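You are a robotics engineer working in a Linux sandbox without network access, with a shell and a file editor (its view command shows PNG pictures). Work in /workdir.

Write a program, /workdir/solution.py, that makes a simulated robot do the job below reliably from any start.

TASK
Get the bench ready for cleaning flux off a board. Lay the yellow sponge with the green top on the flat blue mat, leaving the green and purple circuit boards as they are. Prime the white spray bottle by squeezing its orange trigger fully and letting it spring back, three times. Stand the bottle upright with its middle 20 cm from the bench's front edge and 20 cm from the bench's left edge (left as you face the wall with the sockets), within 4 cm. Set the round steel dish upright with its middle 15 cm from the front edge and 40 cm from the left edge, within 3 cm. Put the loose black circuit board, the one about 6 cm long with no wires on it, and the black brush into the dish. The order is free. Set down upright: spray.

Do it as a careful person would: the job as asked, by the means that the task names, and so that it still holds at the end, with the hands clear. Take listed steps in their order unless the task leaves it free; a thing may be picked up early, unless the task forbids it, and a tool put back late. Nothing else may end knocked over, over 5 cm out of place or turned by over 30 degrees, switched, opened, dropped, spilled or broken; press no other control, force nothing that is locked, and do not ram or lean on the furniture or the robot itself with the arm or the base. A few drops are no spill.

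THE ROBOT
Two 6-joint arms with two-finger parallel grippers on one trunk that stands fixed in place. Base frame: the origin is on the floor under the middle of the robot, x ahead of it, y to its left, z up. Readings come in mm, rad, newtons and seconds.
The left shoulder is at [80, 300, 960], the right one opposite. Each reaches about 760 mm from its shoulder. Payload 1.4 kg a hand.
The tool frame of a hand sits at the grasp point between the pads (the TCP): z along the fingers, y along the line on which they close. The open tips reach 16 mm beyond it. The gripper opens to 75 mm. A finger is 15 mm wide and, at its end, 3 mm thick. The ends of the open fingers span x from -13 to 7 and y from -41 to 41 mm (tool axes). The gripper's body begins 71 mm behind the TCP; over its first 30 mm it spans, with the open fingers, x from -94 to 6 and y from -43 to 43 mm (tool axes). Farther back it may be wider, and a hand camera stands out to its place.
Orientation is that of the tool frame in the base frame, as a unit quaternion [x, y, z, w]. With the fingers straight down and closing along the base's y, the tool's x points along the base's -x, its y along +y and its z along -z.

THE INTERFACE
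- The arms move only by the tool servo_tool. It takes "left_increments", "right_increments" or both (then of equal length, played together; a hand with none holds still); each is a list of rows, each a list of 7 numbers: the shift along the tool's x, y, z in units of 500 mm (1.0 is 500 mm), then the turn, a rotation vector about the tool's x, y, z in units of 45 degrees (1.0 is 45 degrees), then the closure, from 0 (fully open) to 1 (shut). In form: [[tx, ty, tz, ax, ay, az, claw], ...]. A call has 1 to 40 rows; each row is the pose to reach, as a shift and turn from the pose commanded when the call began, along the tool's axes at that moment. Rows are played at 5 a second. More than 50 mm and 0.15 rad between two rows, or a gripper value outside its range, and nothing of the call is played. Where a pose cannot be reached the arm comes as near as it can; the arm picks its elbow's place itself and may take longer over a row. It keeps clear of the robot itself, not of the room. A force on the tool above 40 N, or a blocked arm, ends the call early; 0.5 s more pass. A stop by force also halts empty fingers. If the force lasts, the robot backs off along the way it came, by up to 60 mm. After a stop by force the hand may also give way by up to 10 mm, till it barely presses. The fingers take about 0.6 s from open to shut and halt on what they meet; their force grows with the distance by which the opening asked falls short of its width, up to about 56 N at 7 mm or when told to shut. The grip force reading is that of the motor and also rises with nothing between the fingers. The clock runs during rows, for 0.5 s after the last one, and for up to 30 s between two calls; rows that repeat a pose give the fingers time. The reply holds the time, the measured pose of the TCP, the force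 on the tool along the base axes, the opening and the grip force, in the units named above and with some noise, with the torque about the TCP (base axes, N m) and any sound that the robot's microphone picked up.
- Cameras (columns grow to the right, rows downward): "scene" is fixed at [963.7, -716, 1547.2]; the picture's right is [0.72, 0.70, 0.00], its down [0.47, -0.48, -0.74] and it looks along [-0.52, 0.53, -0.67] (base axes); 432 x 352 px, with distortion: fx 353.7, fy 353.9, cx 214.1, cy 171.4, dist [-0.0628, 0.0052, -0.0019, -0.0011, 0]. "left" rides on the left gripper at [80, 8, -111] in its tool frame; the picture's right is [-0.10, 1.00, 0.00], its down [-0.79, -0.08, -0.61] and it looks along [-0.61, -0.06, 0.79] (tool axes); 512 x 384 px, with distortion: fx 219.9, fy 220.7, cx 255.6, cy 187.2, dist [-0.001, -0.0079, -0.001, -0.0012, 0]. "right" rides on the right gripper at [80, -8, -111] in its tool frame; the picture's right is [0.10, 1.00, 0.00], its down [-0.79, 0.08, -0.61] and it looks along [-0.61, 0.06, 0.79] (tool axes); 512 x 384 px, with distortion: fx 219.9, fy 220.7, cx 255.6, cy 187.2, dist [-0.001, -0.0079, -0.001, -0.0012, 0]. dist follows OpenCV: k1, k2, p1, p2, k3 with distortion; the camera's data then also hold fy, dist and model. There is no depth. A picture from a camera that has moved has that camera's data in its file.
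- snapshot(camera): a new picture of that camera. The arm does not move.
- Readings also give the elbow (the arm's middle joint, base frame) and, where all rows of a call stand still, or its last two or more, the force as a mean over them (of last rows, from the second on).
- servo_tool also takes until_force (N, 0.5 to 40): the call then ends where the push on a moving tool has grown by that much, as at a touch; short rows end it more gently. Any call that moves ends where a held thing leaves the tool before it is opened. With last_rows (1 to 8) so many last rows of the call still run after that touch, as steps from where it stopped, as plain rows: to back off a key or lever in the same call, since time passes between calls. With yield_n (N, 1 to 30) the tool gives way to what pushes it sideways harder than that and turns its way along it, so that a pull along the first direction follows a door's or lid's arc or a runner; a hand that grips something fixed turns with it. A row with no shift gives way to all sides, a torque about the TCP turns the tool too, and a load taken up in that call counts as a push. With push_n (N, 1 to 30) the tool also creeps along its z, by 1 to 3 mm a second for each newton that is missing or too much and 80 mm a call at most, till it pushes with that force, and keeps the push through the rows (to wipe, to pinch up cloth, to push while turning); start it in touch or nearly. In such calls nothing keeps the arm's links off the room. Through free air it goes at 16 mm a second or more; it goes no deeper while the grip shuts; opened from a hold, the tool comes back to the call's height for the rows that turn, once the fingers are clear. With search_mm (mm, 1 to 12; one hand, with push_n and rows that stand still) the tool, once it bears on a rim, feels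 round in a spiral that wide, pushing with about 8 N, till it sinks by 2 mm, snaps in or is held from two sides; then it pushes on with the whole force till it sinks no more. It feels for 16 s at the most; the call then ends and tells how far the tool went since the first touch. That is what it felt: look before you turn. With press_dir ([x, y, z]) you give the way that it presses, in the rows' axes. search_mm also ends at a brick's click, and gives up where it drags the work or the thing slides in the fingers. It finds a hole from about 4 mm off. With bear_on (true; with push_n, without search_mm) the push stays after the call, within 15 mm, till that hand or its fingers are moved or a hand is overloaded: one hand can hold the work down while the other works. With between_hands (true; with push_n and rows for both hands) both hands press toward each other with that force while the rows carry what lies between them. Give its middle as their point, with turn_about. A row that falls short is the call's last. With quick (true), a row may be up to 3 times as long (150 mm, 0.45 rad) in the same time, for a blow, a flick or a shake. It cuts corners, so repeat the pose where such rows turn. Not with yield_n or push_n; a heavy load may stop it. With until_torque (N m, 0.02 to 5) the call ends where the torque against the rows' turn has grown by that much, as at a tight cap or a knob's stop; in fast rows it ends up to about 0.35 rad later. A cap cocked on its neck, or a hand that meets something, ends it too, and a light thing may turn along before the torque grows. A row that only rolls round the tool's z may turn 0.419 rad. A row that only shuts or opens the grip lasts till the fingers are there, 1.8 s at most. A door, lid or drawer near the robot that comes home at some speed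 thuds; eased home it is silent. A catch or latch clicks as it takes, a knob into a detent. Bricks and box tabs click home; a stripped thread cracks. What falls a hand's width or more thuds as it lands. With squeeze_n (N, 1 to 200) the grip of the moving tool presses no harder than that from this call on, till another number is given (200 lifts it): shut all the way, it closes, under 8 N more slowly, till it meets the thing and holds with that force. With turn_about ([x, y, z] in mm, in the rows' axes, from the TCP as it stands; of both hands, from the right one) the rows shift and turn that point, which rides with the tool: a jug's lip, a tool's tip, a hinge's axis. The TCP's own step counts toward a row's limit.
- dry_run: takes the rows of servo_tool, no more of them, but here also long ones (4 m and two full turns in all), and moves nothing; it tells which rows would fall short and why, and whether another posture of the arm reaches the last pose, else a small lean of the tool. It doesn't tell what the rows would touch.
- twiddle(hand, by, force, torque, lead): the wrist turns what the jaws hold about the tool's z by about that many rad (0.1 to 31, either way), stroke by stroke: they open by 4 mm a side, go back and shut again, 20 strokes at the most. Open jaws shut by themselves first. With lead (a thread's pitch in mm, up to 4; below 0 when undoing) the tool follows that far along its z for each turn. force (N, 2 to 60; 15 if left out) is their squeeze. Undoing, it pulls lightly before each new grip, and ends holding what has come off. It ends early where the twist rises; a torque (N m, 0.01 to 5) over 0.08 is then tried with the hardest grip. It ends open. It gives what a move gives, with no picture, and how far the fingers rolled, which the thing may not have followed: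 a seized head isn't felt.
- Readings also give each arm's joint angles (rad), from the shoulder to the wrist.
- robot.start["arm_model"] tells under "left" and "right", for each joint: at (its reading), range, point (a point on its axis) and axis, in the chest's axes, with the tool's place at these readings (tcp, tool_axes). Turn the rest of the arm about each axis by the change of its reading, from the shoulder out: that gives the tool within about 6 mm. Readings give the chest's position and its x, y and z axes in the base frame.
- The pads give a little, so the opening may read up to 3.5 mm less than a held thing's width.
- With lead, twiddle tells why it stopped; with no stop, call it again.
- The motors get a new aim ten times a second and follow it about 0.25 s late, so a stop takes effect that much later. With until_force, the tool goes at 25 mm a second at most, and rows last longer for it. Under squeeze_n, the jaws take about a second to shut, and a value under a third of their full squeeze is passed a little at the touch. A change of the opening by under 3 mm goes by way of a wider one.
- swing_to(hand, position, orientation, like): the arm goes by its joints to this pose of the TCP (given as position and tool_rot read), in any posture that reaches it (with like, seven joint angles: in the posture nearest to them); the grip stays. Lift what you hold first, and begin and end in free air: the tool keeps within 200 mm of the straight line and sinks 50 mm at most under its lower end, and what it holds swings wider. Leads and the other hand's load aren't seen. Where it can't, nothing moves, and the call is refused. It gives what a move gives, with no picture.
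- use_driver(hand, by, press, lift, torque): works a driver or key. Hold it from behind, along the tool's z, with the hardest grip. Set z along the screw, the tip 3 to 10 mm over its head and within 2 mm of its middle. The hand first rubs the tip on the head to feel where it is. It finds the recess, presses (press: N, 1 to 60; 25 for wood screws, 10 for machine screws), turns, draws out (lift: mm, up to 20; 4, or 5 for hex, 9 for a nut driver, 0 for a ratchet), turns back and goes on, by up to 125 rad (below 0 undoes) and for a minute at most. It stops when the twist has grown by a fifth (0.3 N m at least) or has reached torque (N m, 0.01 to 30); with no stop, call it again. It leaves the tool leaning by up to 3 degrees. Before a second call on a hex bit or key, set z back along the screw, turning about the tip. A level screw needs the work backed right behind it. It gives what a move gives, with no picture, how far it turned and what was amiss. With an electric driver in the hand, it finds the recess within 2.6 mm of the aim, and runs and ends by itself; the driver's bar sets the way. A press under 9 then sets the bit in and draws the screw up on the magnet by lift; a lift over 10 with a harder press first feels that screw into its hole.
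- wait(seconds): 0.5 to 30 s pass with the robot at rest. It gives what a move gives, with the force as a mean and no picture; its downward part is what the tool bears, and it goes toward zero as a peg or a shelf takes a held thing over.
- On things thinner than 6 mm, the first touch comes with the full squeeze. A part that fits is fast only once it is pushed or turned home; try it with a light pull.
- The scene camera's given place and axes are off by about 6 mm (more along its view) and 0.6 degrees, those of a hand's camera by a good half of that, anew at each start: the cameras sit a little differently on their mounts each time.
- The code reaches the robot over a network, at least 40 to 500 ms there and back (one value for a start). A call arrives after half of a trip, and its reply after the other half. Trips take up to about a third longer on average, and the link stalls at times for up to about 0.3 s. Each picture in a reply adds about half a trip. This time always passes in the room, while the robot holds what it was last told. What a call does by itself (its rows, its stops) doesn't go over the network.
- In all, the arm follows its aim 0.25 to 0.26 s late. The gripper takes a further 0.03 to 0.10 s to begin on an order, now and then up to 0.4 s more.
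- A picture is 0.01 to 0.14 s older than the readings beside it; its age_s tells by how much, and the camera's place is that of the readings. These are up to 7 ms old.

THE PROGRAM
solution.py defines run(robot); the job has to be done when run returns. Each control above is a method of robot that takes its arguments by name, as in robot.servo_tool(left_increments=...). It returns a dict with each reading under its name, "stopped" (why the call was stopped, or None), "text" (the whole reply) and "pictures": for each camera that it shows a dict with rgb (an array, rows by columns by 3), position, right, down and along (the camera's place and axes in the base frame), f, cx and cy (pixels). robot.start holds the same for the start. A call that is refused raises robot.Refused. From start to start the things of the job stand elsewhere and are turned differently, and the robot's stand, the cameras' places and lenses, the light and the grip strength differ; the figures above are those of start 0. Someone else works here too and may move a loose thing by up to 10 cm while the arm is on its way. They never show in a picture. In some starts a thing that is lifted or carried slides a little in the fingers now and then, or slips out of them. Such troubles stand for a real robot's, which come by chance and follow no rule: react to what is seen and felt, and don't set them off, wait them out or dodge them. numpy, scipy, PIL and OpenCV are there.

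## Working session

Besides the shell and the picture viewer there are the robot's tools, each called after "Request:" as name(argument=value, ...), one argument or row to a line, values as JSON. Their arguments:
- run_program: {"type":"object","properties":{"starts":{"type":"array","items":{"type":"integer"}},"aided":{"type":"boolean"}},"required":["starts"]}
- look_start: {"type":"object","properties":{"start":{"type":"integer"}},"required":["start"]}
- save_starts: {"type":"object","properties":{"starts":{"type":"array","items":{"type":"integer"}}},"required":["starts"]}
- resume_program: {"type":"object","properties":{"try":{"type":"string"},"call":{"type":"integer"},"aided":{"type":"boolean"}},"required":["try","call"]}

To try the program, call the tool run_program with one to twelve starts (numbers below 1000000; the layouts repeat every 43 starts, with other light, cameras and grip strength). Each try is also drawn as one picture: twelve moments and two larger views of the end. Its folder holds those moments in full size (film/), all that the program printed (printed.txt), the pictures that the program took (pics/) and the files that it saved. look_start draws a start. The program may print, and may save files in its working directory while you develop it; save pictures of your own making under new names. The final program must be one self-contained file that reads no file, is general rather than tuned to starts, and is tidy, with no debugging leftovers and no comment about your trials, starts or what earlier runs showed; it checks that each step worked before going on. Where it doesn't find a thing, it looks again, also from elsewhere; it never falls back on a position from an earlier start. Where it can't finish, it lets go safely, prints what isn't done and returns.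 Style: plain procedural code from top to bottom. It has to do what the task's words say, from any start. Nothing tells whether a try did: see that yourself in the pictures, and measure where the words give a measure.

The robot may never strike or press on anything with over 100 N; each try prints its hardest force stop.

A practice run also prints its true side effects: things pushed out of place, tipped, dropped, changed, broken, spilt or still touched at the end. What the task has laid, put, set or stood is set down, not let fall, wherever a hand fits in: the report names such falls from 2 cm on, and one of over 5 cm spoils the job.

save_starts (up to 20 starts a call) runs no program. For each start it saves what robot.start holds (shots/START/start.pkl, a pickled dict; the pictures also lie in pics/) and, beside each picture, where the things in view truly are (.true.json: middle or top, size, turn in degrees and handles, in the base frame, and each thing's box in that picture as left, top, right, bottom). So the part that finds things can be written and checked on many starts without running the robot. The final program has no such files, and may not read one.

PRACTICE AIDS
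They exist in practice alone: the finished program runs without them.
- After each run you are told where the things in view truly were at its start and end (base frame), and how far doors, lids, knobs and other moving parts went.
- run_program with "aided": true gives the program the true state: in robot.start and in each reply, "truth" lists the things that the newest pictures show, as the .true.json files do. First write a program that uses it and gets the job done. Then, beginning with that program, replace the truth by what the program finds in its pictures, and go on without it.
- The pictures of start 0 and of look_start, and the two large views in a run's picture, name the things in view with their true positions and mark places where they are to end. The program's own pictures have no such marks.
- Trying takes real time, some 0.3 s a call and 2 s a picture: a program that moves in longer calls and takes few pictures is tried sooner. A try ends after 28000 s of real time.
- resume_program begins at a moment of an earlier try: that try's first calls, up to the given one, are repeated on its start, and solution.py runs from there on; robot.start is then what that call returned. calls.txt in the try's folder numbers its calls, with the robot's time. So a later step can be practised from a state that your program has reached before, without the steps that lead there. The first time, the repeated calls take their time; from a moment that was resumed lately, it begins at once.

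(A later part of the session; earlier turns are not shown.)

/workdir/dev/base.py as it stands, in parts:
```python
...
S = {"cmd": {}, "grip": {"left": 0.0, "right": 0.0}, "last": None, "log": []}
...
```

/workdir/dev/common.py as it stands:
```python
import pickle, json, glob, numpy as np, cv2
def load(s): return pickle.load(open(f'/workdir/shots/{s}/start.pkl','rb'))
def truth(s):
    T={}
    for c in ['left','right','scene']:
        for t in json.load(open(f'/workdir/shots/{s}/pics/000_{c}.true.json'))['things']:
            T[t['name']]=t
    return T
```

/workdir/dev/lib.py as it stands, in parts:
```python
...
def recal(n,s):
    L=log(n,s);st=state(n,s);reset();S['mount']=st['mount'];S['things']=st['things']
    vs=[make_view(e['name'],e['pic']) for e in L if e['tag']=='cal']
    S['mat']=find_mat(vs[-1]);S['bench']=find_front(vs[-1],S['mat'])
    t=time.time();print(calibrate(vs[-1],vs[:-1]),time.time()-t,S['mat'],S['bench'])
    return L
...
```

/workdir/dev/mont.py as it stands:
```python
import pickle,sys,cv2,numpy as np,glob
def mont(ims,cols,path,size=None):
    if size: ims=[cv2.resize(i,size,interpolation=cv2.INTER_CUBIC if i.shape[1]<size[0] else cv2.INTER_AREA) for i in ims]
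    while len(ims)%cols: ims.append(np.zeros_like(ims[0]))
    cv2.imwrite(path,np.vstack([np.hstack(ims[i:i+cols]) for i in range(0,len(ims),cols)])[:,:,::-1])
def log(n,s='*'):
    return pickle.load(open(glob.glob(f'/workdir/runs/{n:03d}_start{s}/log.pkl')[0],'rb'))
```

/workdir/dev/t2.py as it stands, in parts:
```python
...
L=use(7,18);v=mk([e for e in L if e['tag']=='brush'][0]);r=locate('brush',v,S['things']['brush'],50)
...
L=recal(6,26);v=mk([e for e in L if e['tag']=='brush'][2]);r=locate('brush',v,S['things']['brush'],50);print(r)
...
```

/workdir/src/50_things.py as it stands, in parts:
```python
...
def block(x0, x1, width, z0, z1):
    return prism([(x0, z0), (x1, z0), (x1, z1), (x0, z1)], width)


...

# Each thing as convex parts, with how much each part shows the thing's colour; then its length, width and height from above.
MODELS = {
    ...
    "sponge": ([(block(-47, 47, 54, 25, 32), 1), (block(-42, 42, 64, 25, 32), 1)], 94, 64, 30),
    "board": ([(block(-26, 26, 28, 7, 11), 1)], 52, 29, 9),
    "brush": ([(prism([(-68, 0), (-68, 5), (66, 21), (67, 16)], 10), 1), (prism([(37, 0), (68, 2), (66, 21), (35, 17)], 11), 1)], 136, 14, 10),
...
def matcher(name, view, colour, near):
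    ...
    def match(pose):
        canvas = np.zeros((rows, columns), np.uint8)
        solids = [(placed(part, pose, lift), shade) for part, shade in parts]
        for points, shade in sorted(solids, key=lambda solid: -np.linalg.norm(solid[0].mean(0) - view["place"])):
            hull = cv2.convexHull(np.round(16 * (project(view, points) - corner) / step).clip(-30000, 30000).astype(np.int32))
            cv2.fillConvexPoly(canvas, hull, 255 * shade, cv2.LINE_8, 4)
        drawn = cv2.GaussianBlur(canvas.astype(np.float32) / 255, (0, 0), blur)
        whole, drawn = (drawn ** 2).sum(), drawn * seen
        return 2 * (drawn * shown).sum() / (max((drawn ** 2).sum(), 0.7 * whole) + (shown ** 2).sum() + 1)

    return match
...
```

View /workdir/dev/a.png

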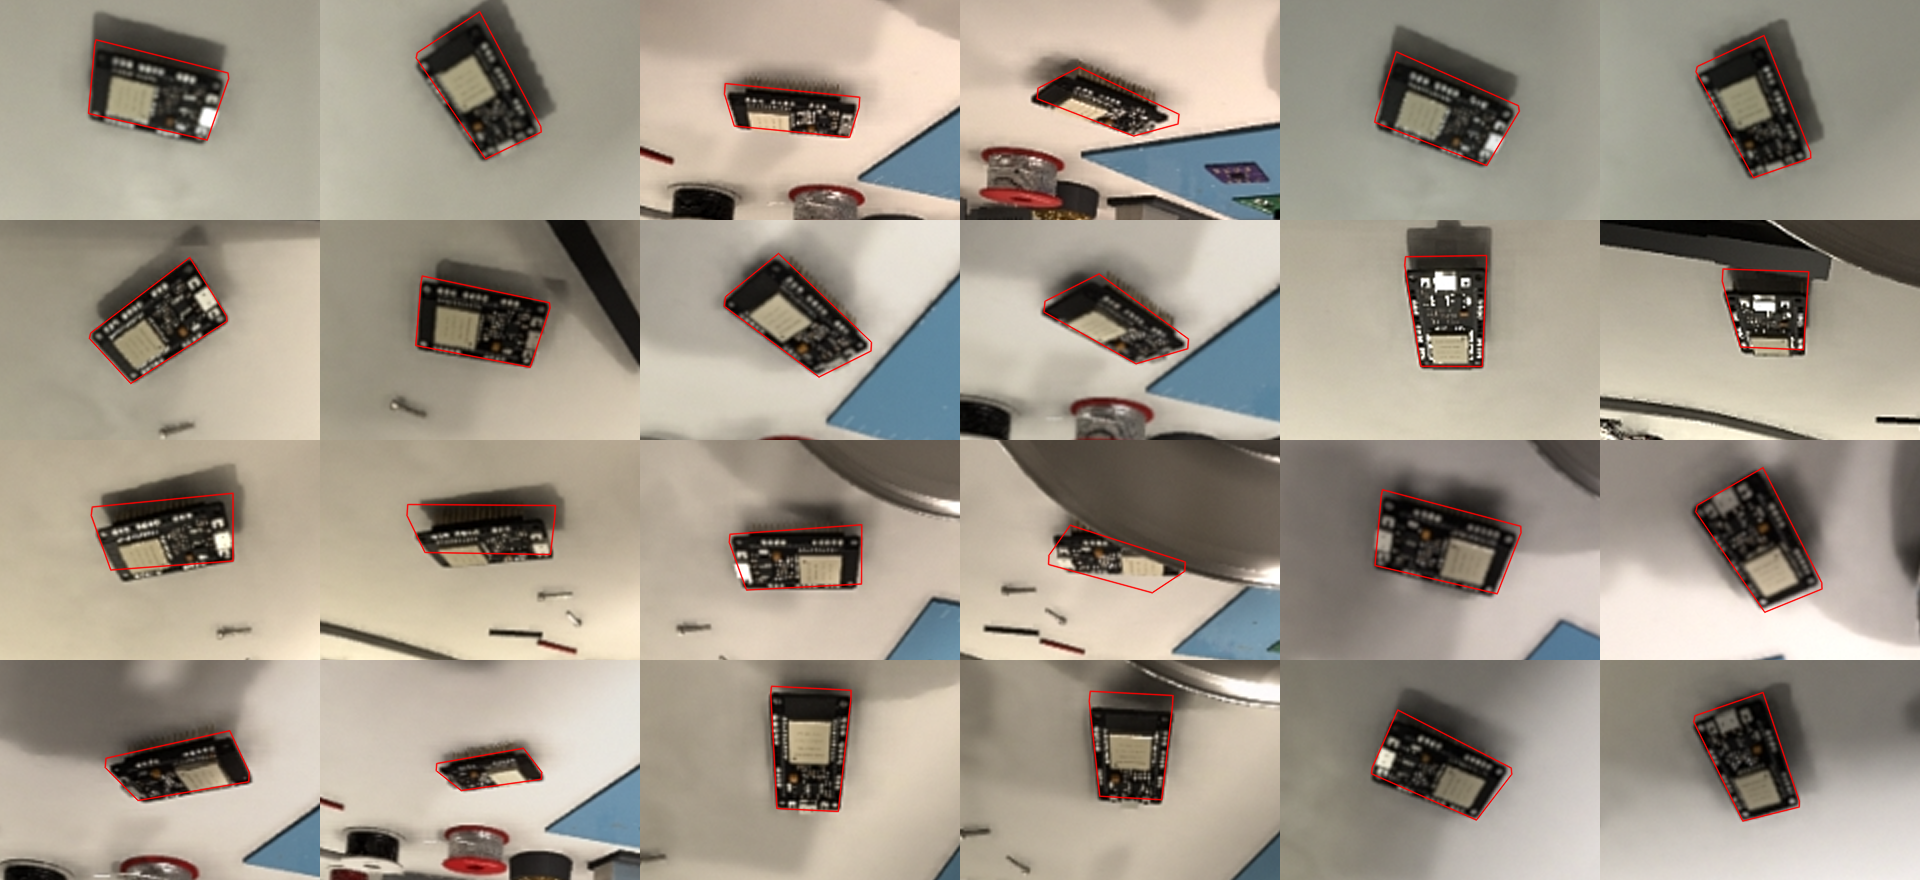

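View /workdir/dev/b.png

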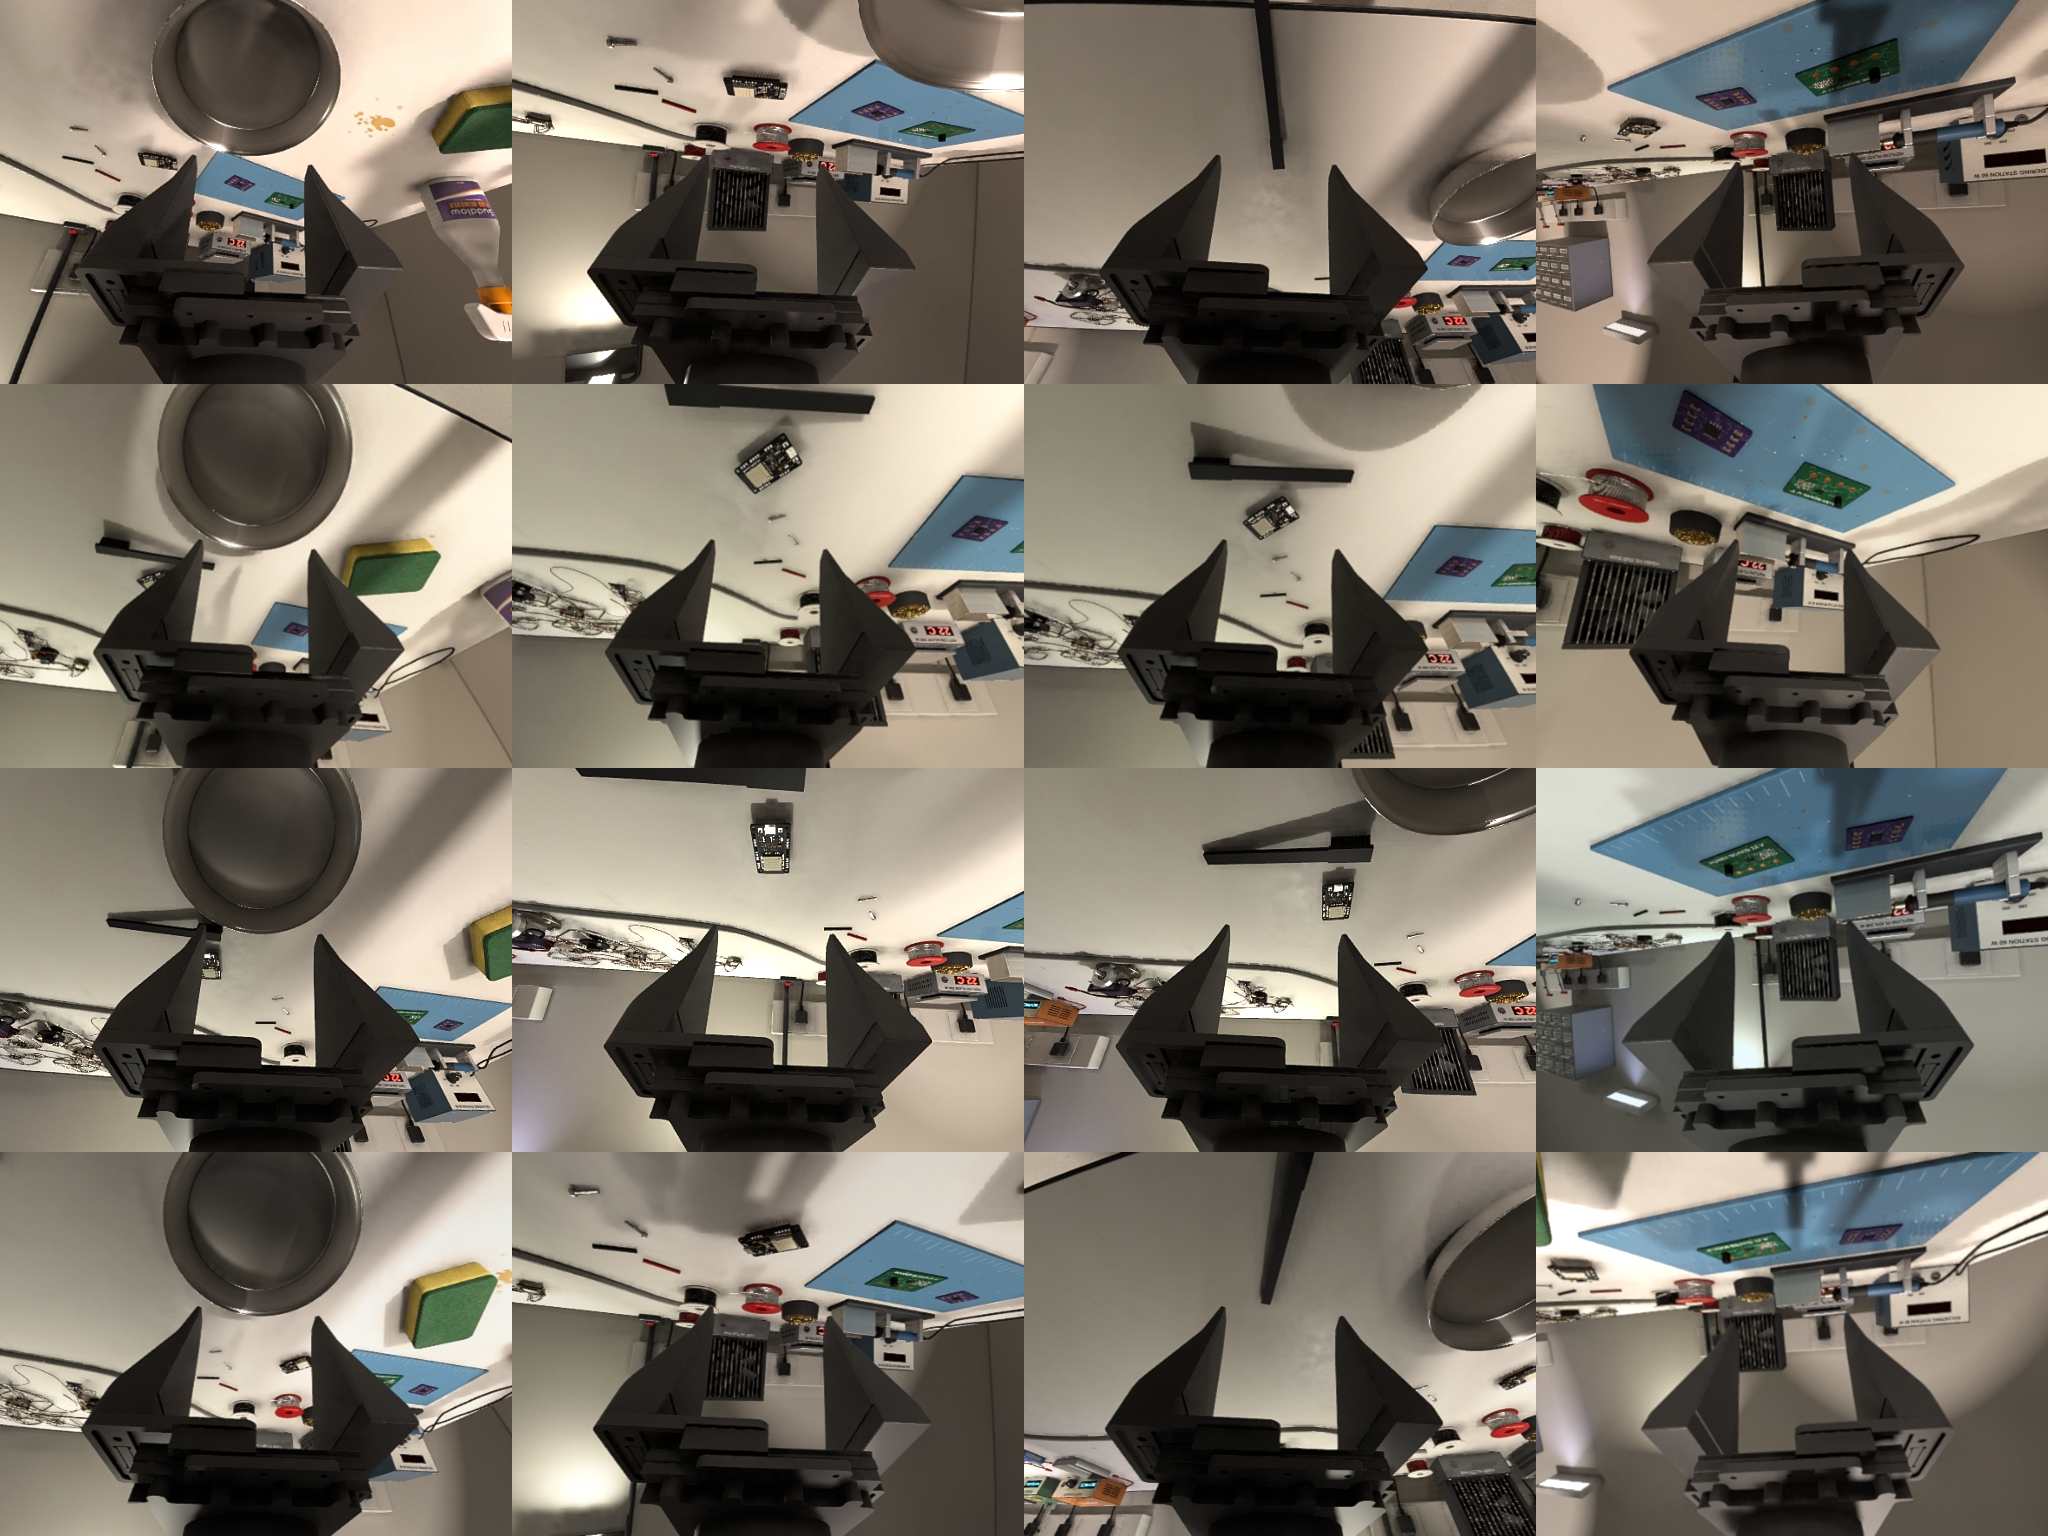

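```bash
cd /workdir; python3 - <<'E'
s=open('src/50_things.py').read()
s=s.replace('''"board": ([(block(-26, 26, 28, 7, 11), 1)], 52, 29, 9),''','''"board": ([(block(-26, 26, 28, 8.5, 11), 1), (block(-26, 26, 28, -4, 8), 0.5)], 52, 29, 9),''')
s=s.replace('''with how much each part shows the thing's colour; then''','''with whether each shows the thing's colour (0.5: it may); then''')
s=s.replace('''            cv2.fillConvexPoly(canvas, hull, 255 * shade, cv2.LINE_8, 4)
        drawn = cv2.GaussianBlur(canvas.astype(np.float32) / 255, (0, 0), blur)
        whole, drawn = (drawn ** 2).sum(), drawn * seen
        return 2 * (drawn * shown).sum() / (max((drawn ** 2).sum(), 0.7 * whole) + (shown ** 2).sum() + 1)
''','''            cv2.fillConvexPoly(canvas, hull, int(2 * shade), cv2.LINE_8, 4)
        drawn = cv2.GaussianBlur((canvas == 2).astype(np.float32), (0, 0), blur)
        whole, drawn, counted = (drawn ** 2).sum(), drawn * seen * (canvas != 1), shown * (canvas != 1)
        return 2 * (drawn * counted).sum() / (max((drawn ** 2).sum(), 0.7 * whole) + (counted ** 2).sum() + 1)
''')
open('src/50_things.py','w').write(s)
s=open('dev/lib.py').read()
s=s.replace("S['things']=st['things']\n","S['things']=st['things'];S['reply']=L[0]['reply']\n")
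open('dev/lib.py','w').write(s)
E
cd dev; python3 t2.py | sed 's/\. / /g; s/\.\]/]/g; s/  */ /g'
```

```text
1 | boa [-5 -1 -1] 0.95| boa [-3 -2 -0] 0.96| bru [-4 -2 -1] 0.95| bru [-2 -2 -0] 0.95
4 | boa [-6 -2 -3] 0.89| boa [-7 -3 -5] 0.89| bru [-0 -1 -0] 0.93| bru [2 0 0] 0.94
7 | boa [-2 -3 -1] 0.96| boa [-1 -4 1] 0.96| bru [ 1 -5 -1] 0.95| bru [ 2 -3 -1] 0.96
10 | boa [-2 -1 -1] 0.98| boa [-2 -1 -0] 0.97| bru [-0 -1 -1] 0.95| bru [-0 0 -1] 0.95
12 | boa [-3 -1 -1] 0.98| boa [-2 -1 -3] 0.93| bru [-1 -1 -0] 0.97| bru [-0 -1 0] 0.97
16 | boa [-2 -1 -0] 0.99| boa [-10 -1 -1] 0.97| bru [-0 -2 -1] 0.84| bru [-1 -3 -3] 0.89
17 | boa [-5 -3 -1] 0.96| boa [-9 -4 -0] 0.93| bru [ 1 -2 0] 0.91| bru [-0 -3 1] 0.97
18 | boa [-2 -1 1] 0.96| boa [ 2 0 -30] 0.66| bru [-10 -2 0] 0.84| bru [ 2 -2 -0] 0.82
20 | boa [-2 0 0] 0.97| boa [-1 -1 -1] 0.98| bru [ 2 -0 -0] 0.96| bru [ 2 1 -1] 0.95
22 | boa [1 0 4] 0.93| boa [ 1 -2 4] 0.90| bru [ 5 -4 1] 0.97| bru [ 4 -4 0] 0.93
24 | boa [ 0 -2 1] 0.97| boa [-2 -1 1] 0.96| bru [ 0 -0 0] 0.98| bru [ 2 -5 0] 0.94
27 | boa [-4 -1 -0] 0.98| boa [-2 -5 -0] 0.98| bru [-2 -3 -0] 0.97| bru [-3 -4 0] 0.98
calibration left 435 0.27 0.94
calibration right 412 0.2 0.84
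True 11.175809383392334 [674.68 32.42 1.57] [328.31 354.67 -0 ]
(array([ 440 , -392.28, 1.28]), np.float64(0.8785450458526611))
calibration left 435 0.31 0.99
calibration right 431 0.28 0.9
True 11.25900411605835 [670.03 83.87 -1.57] [323.74 404.35 0 ]
(array([ 505.45, -405.52, 1.52]), np.float64(0.9168509840965271))
```

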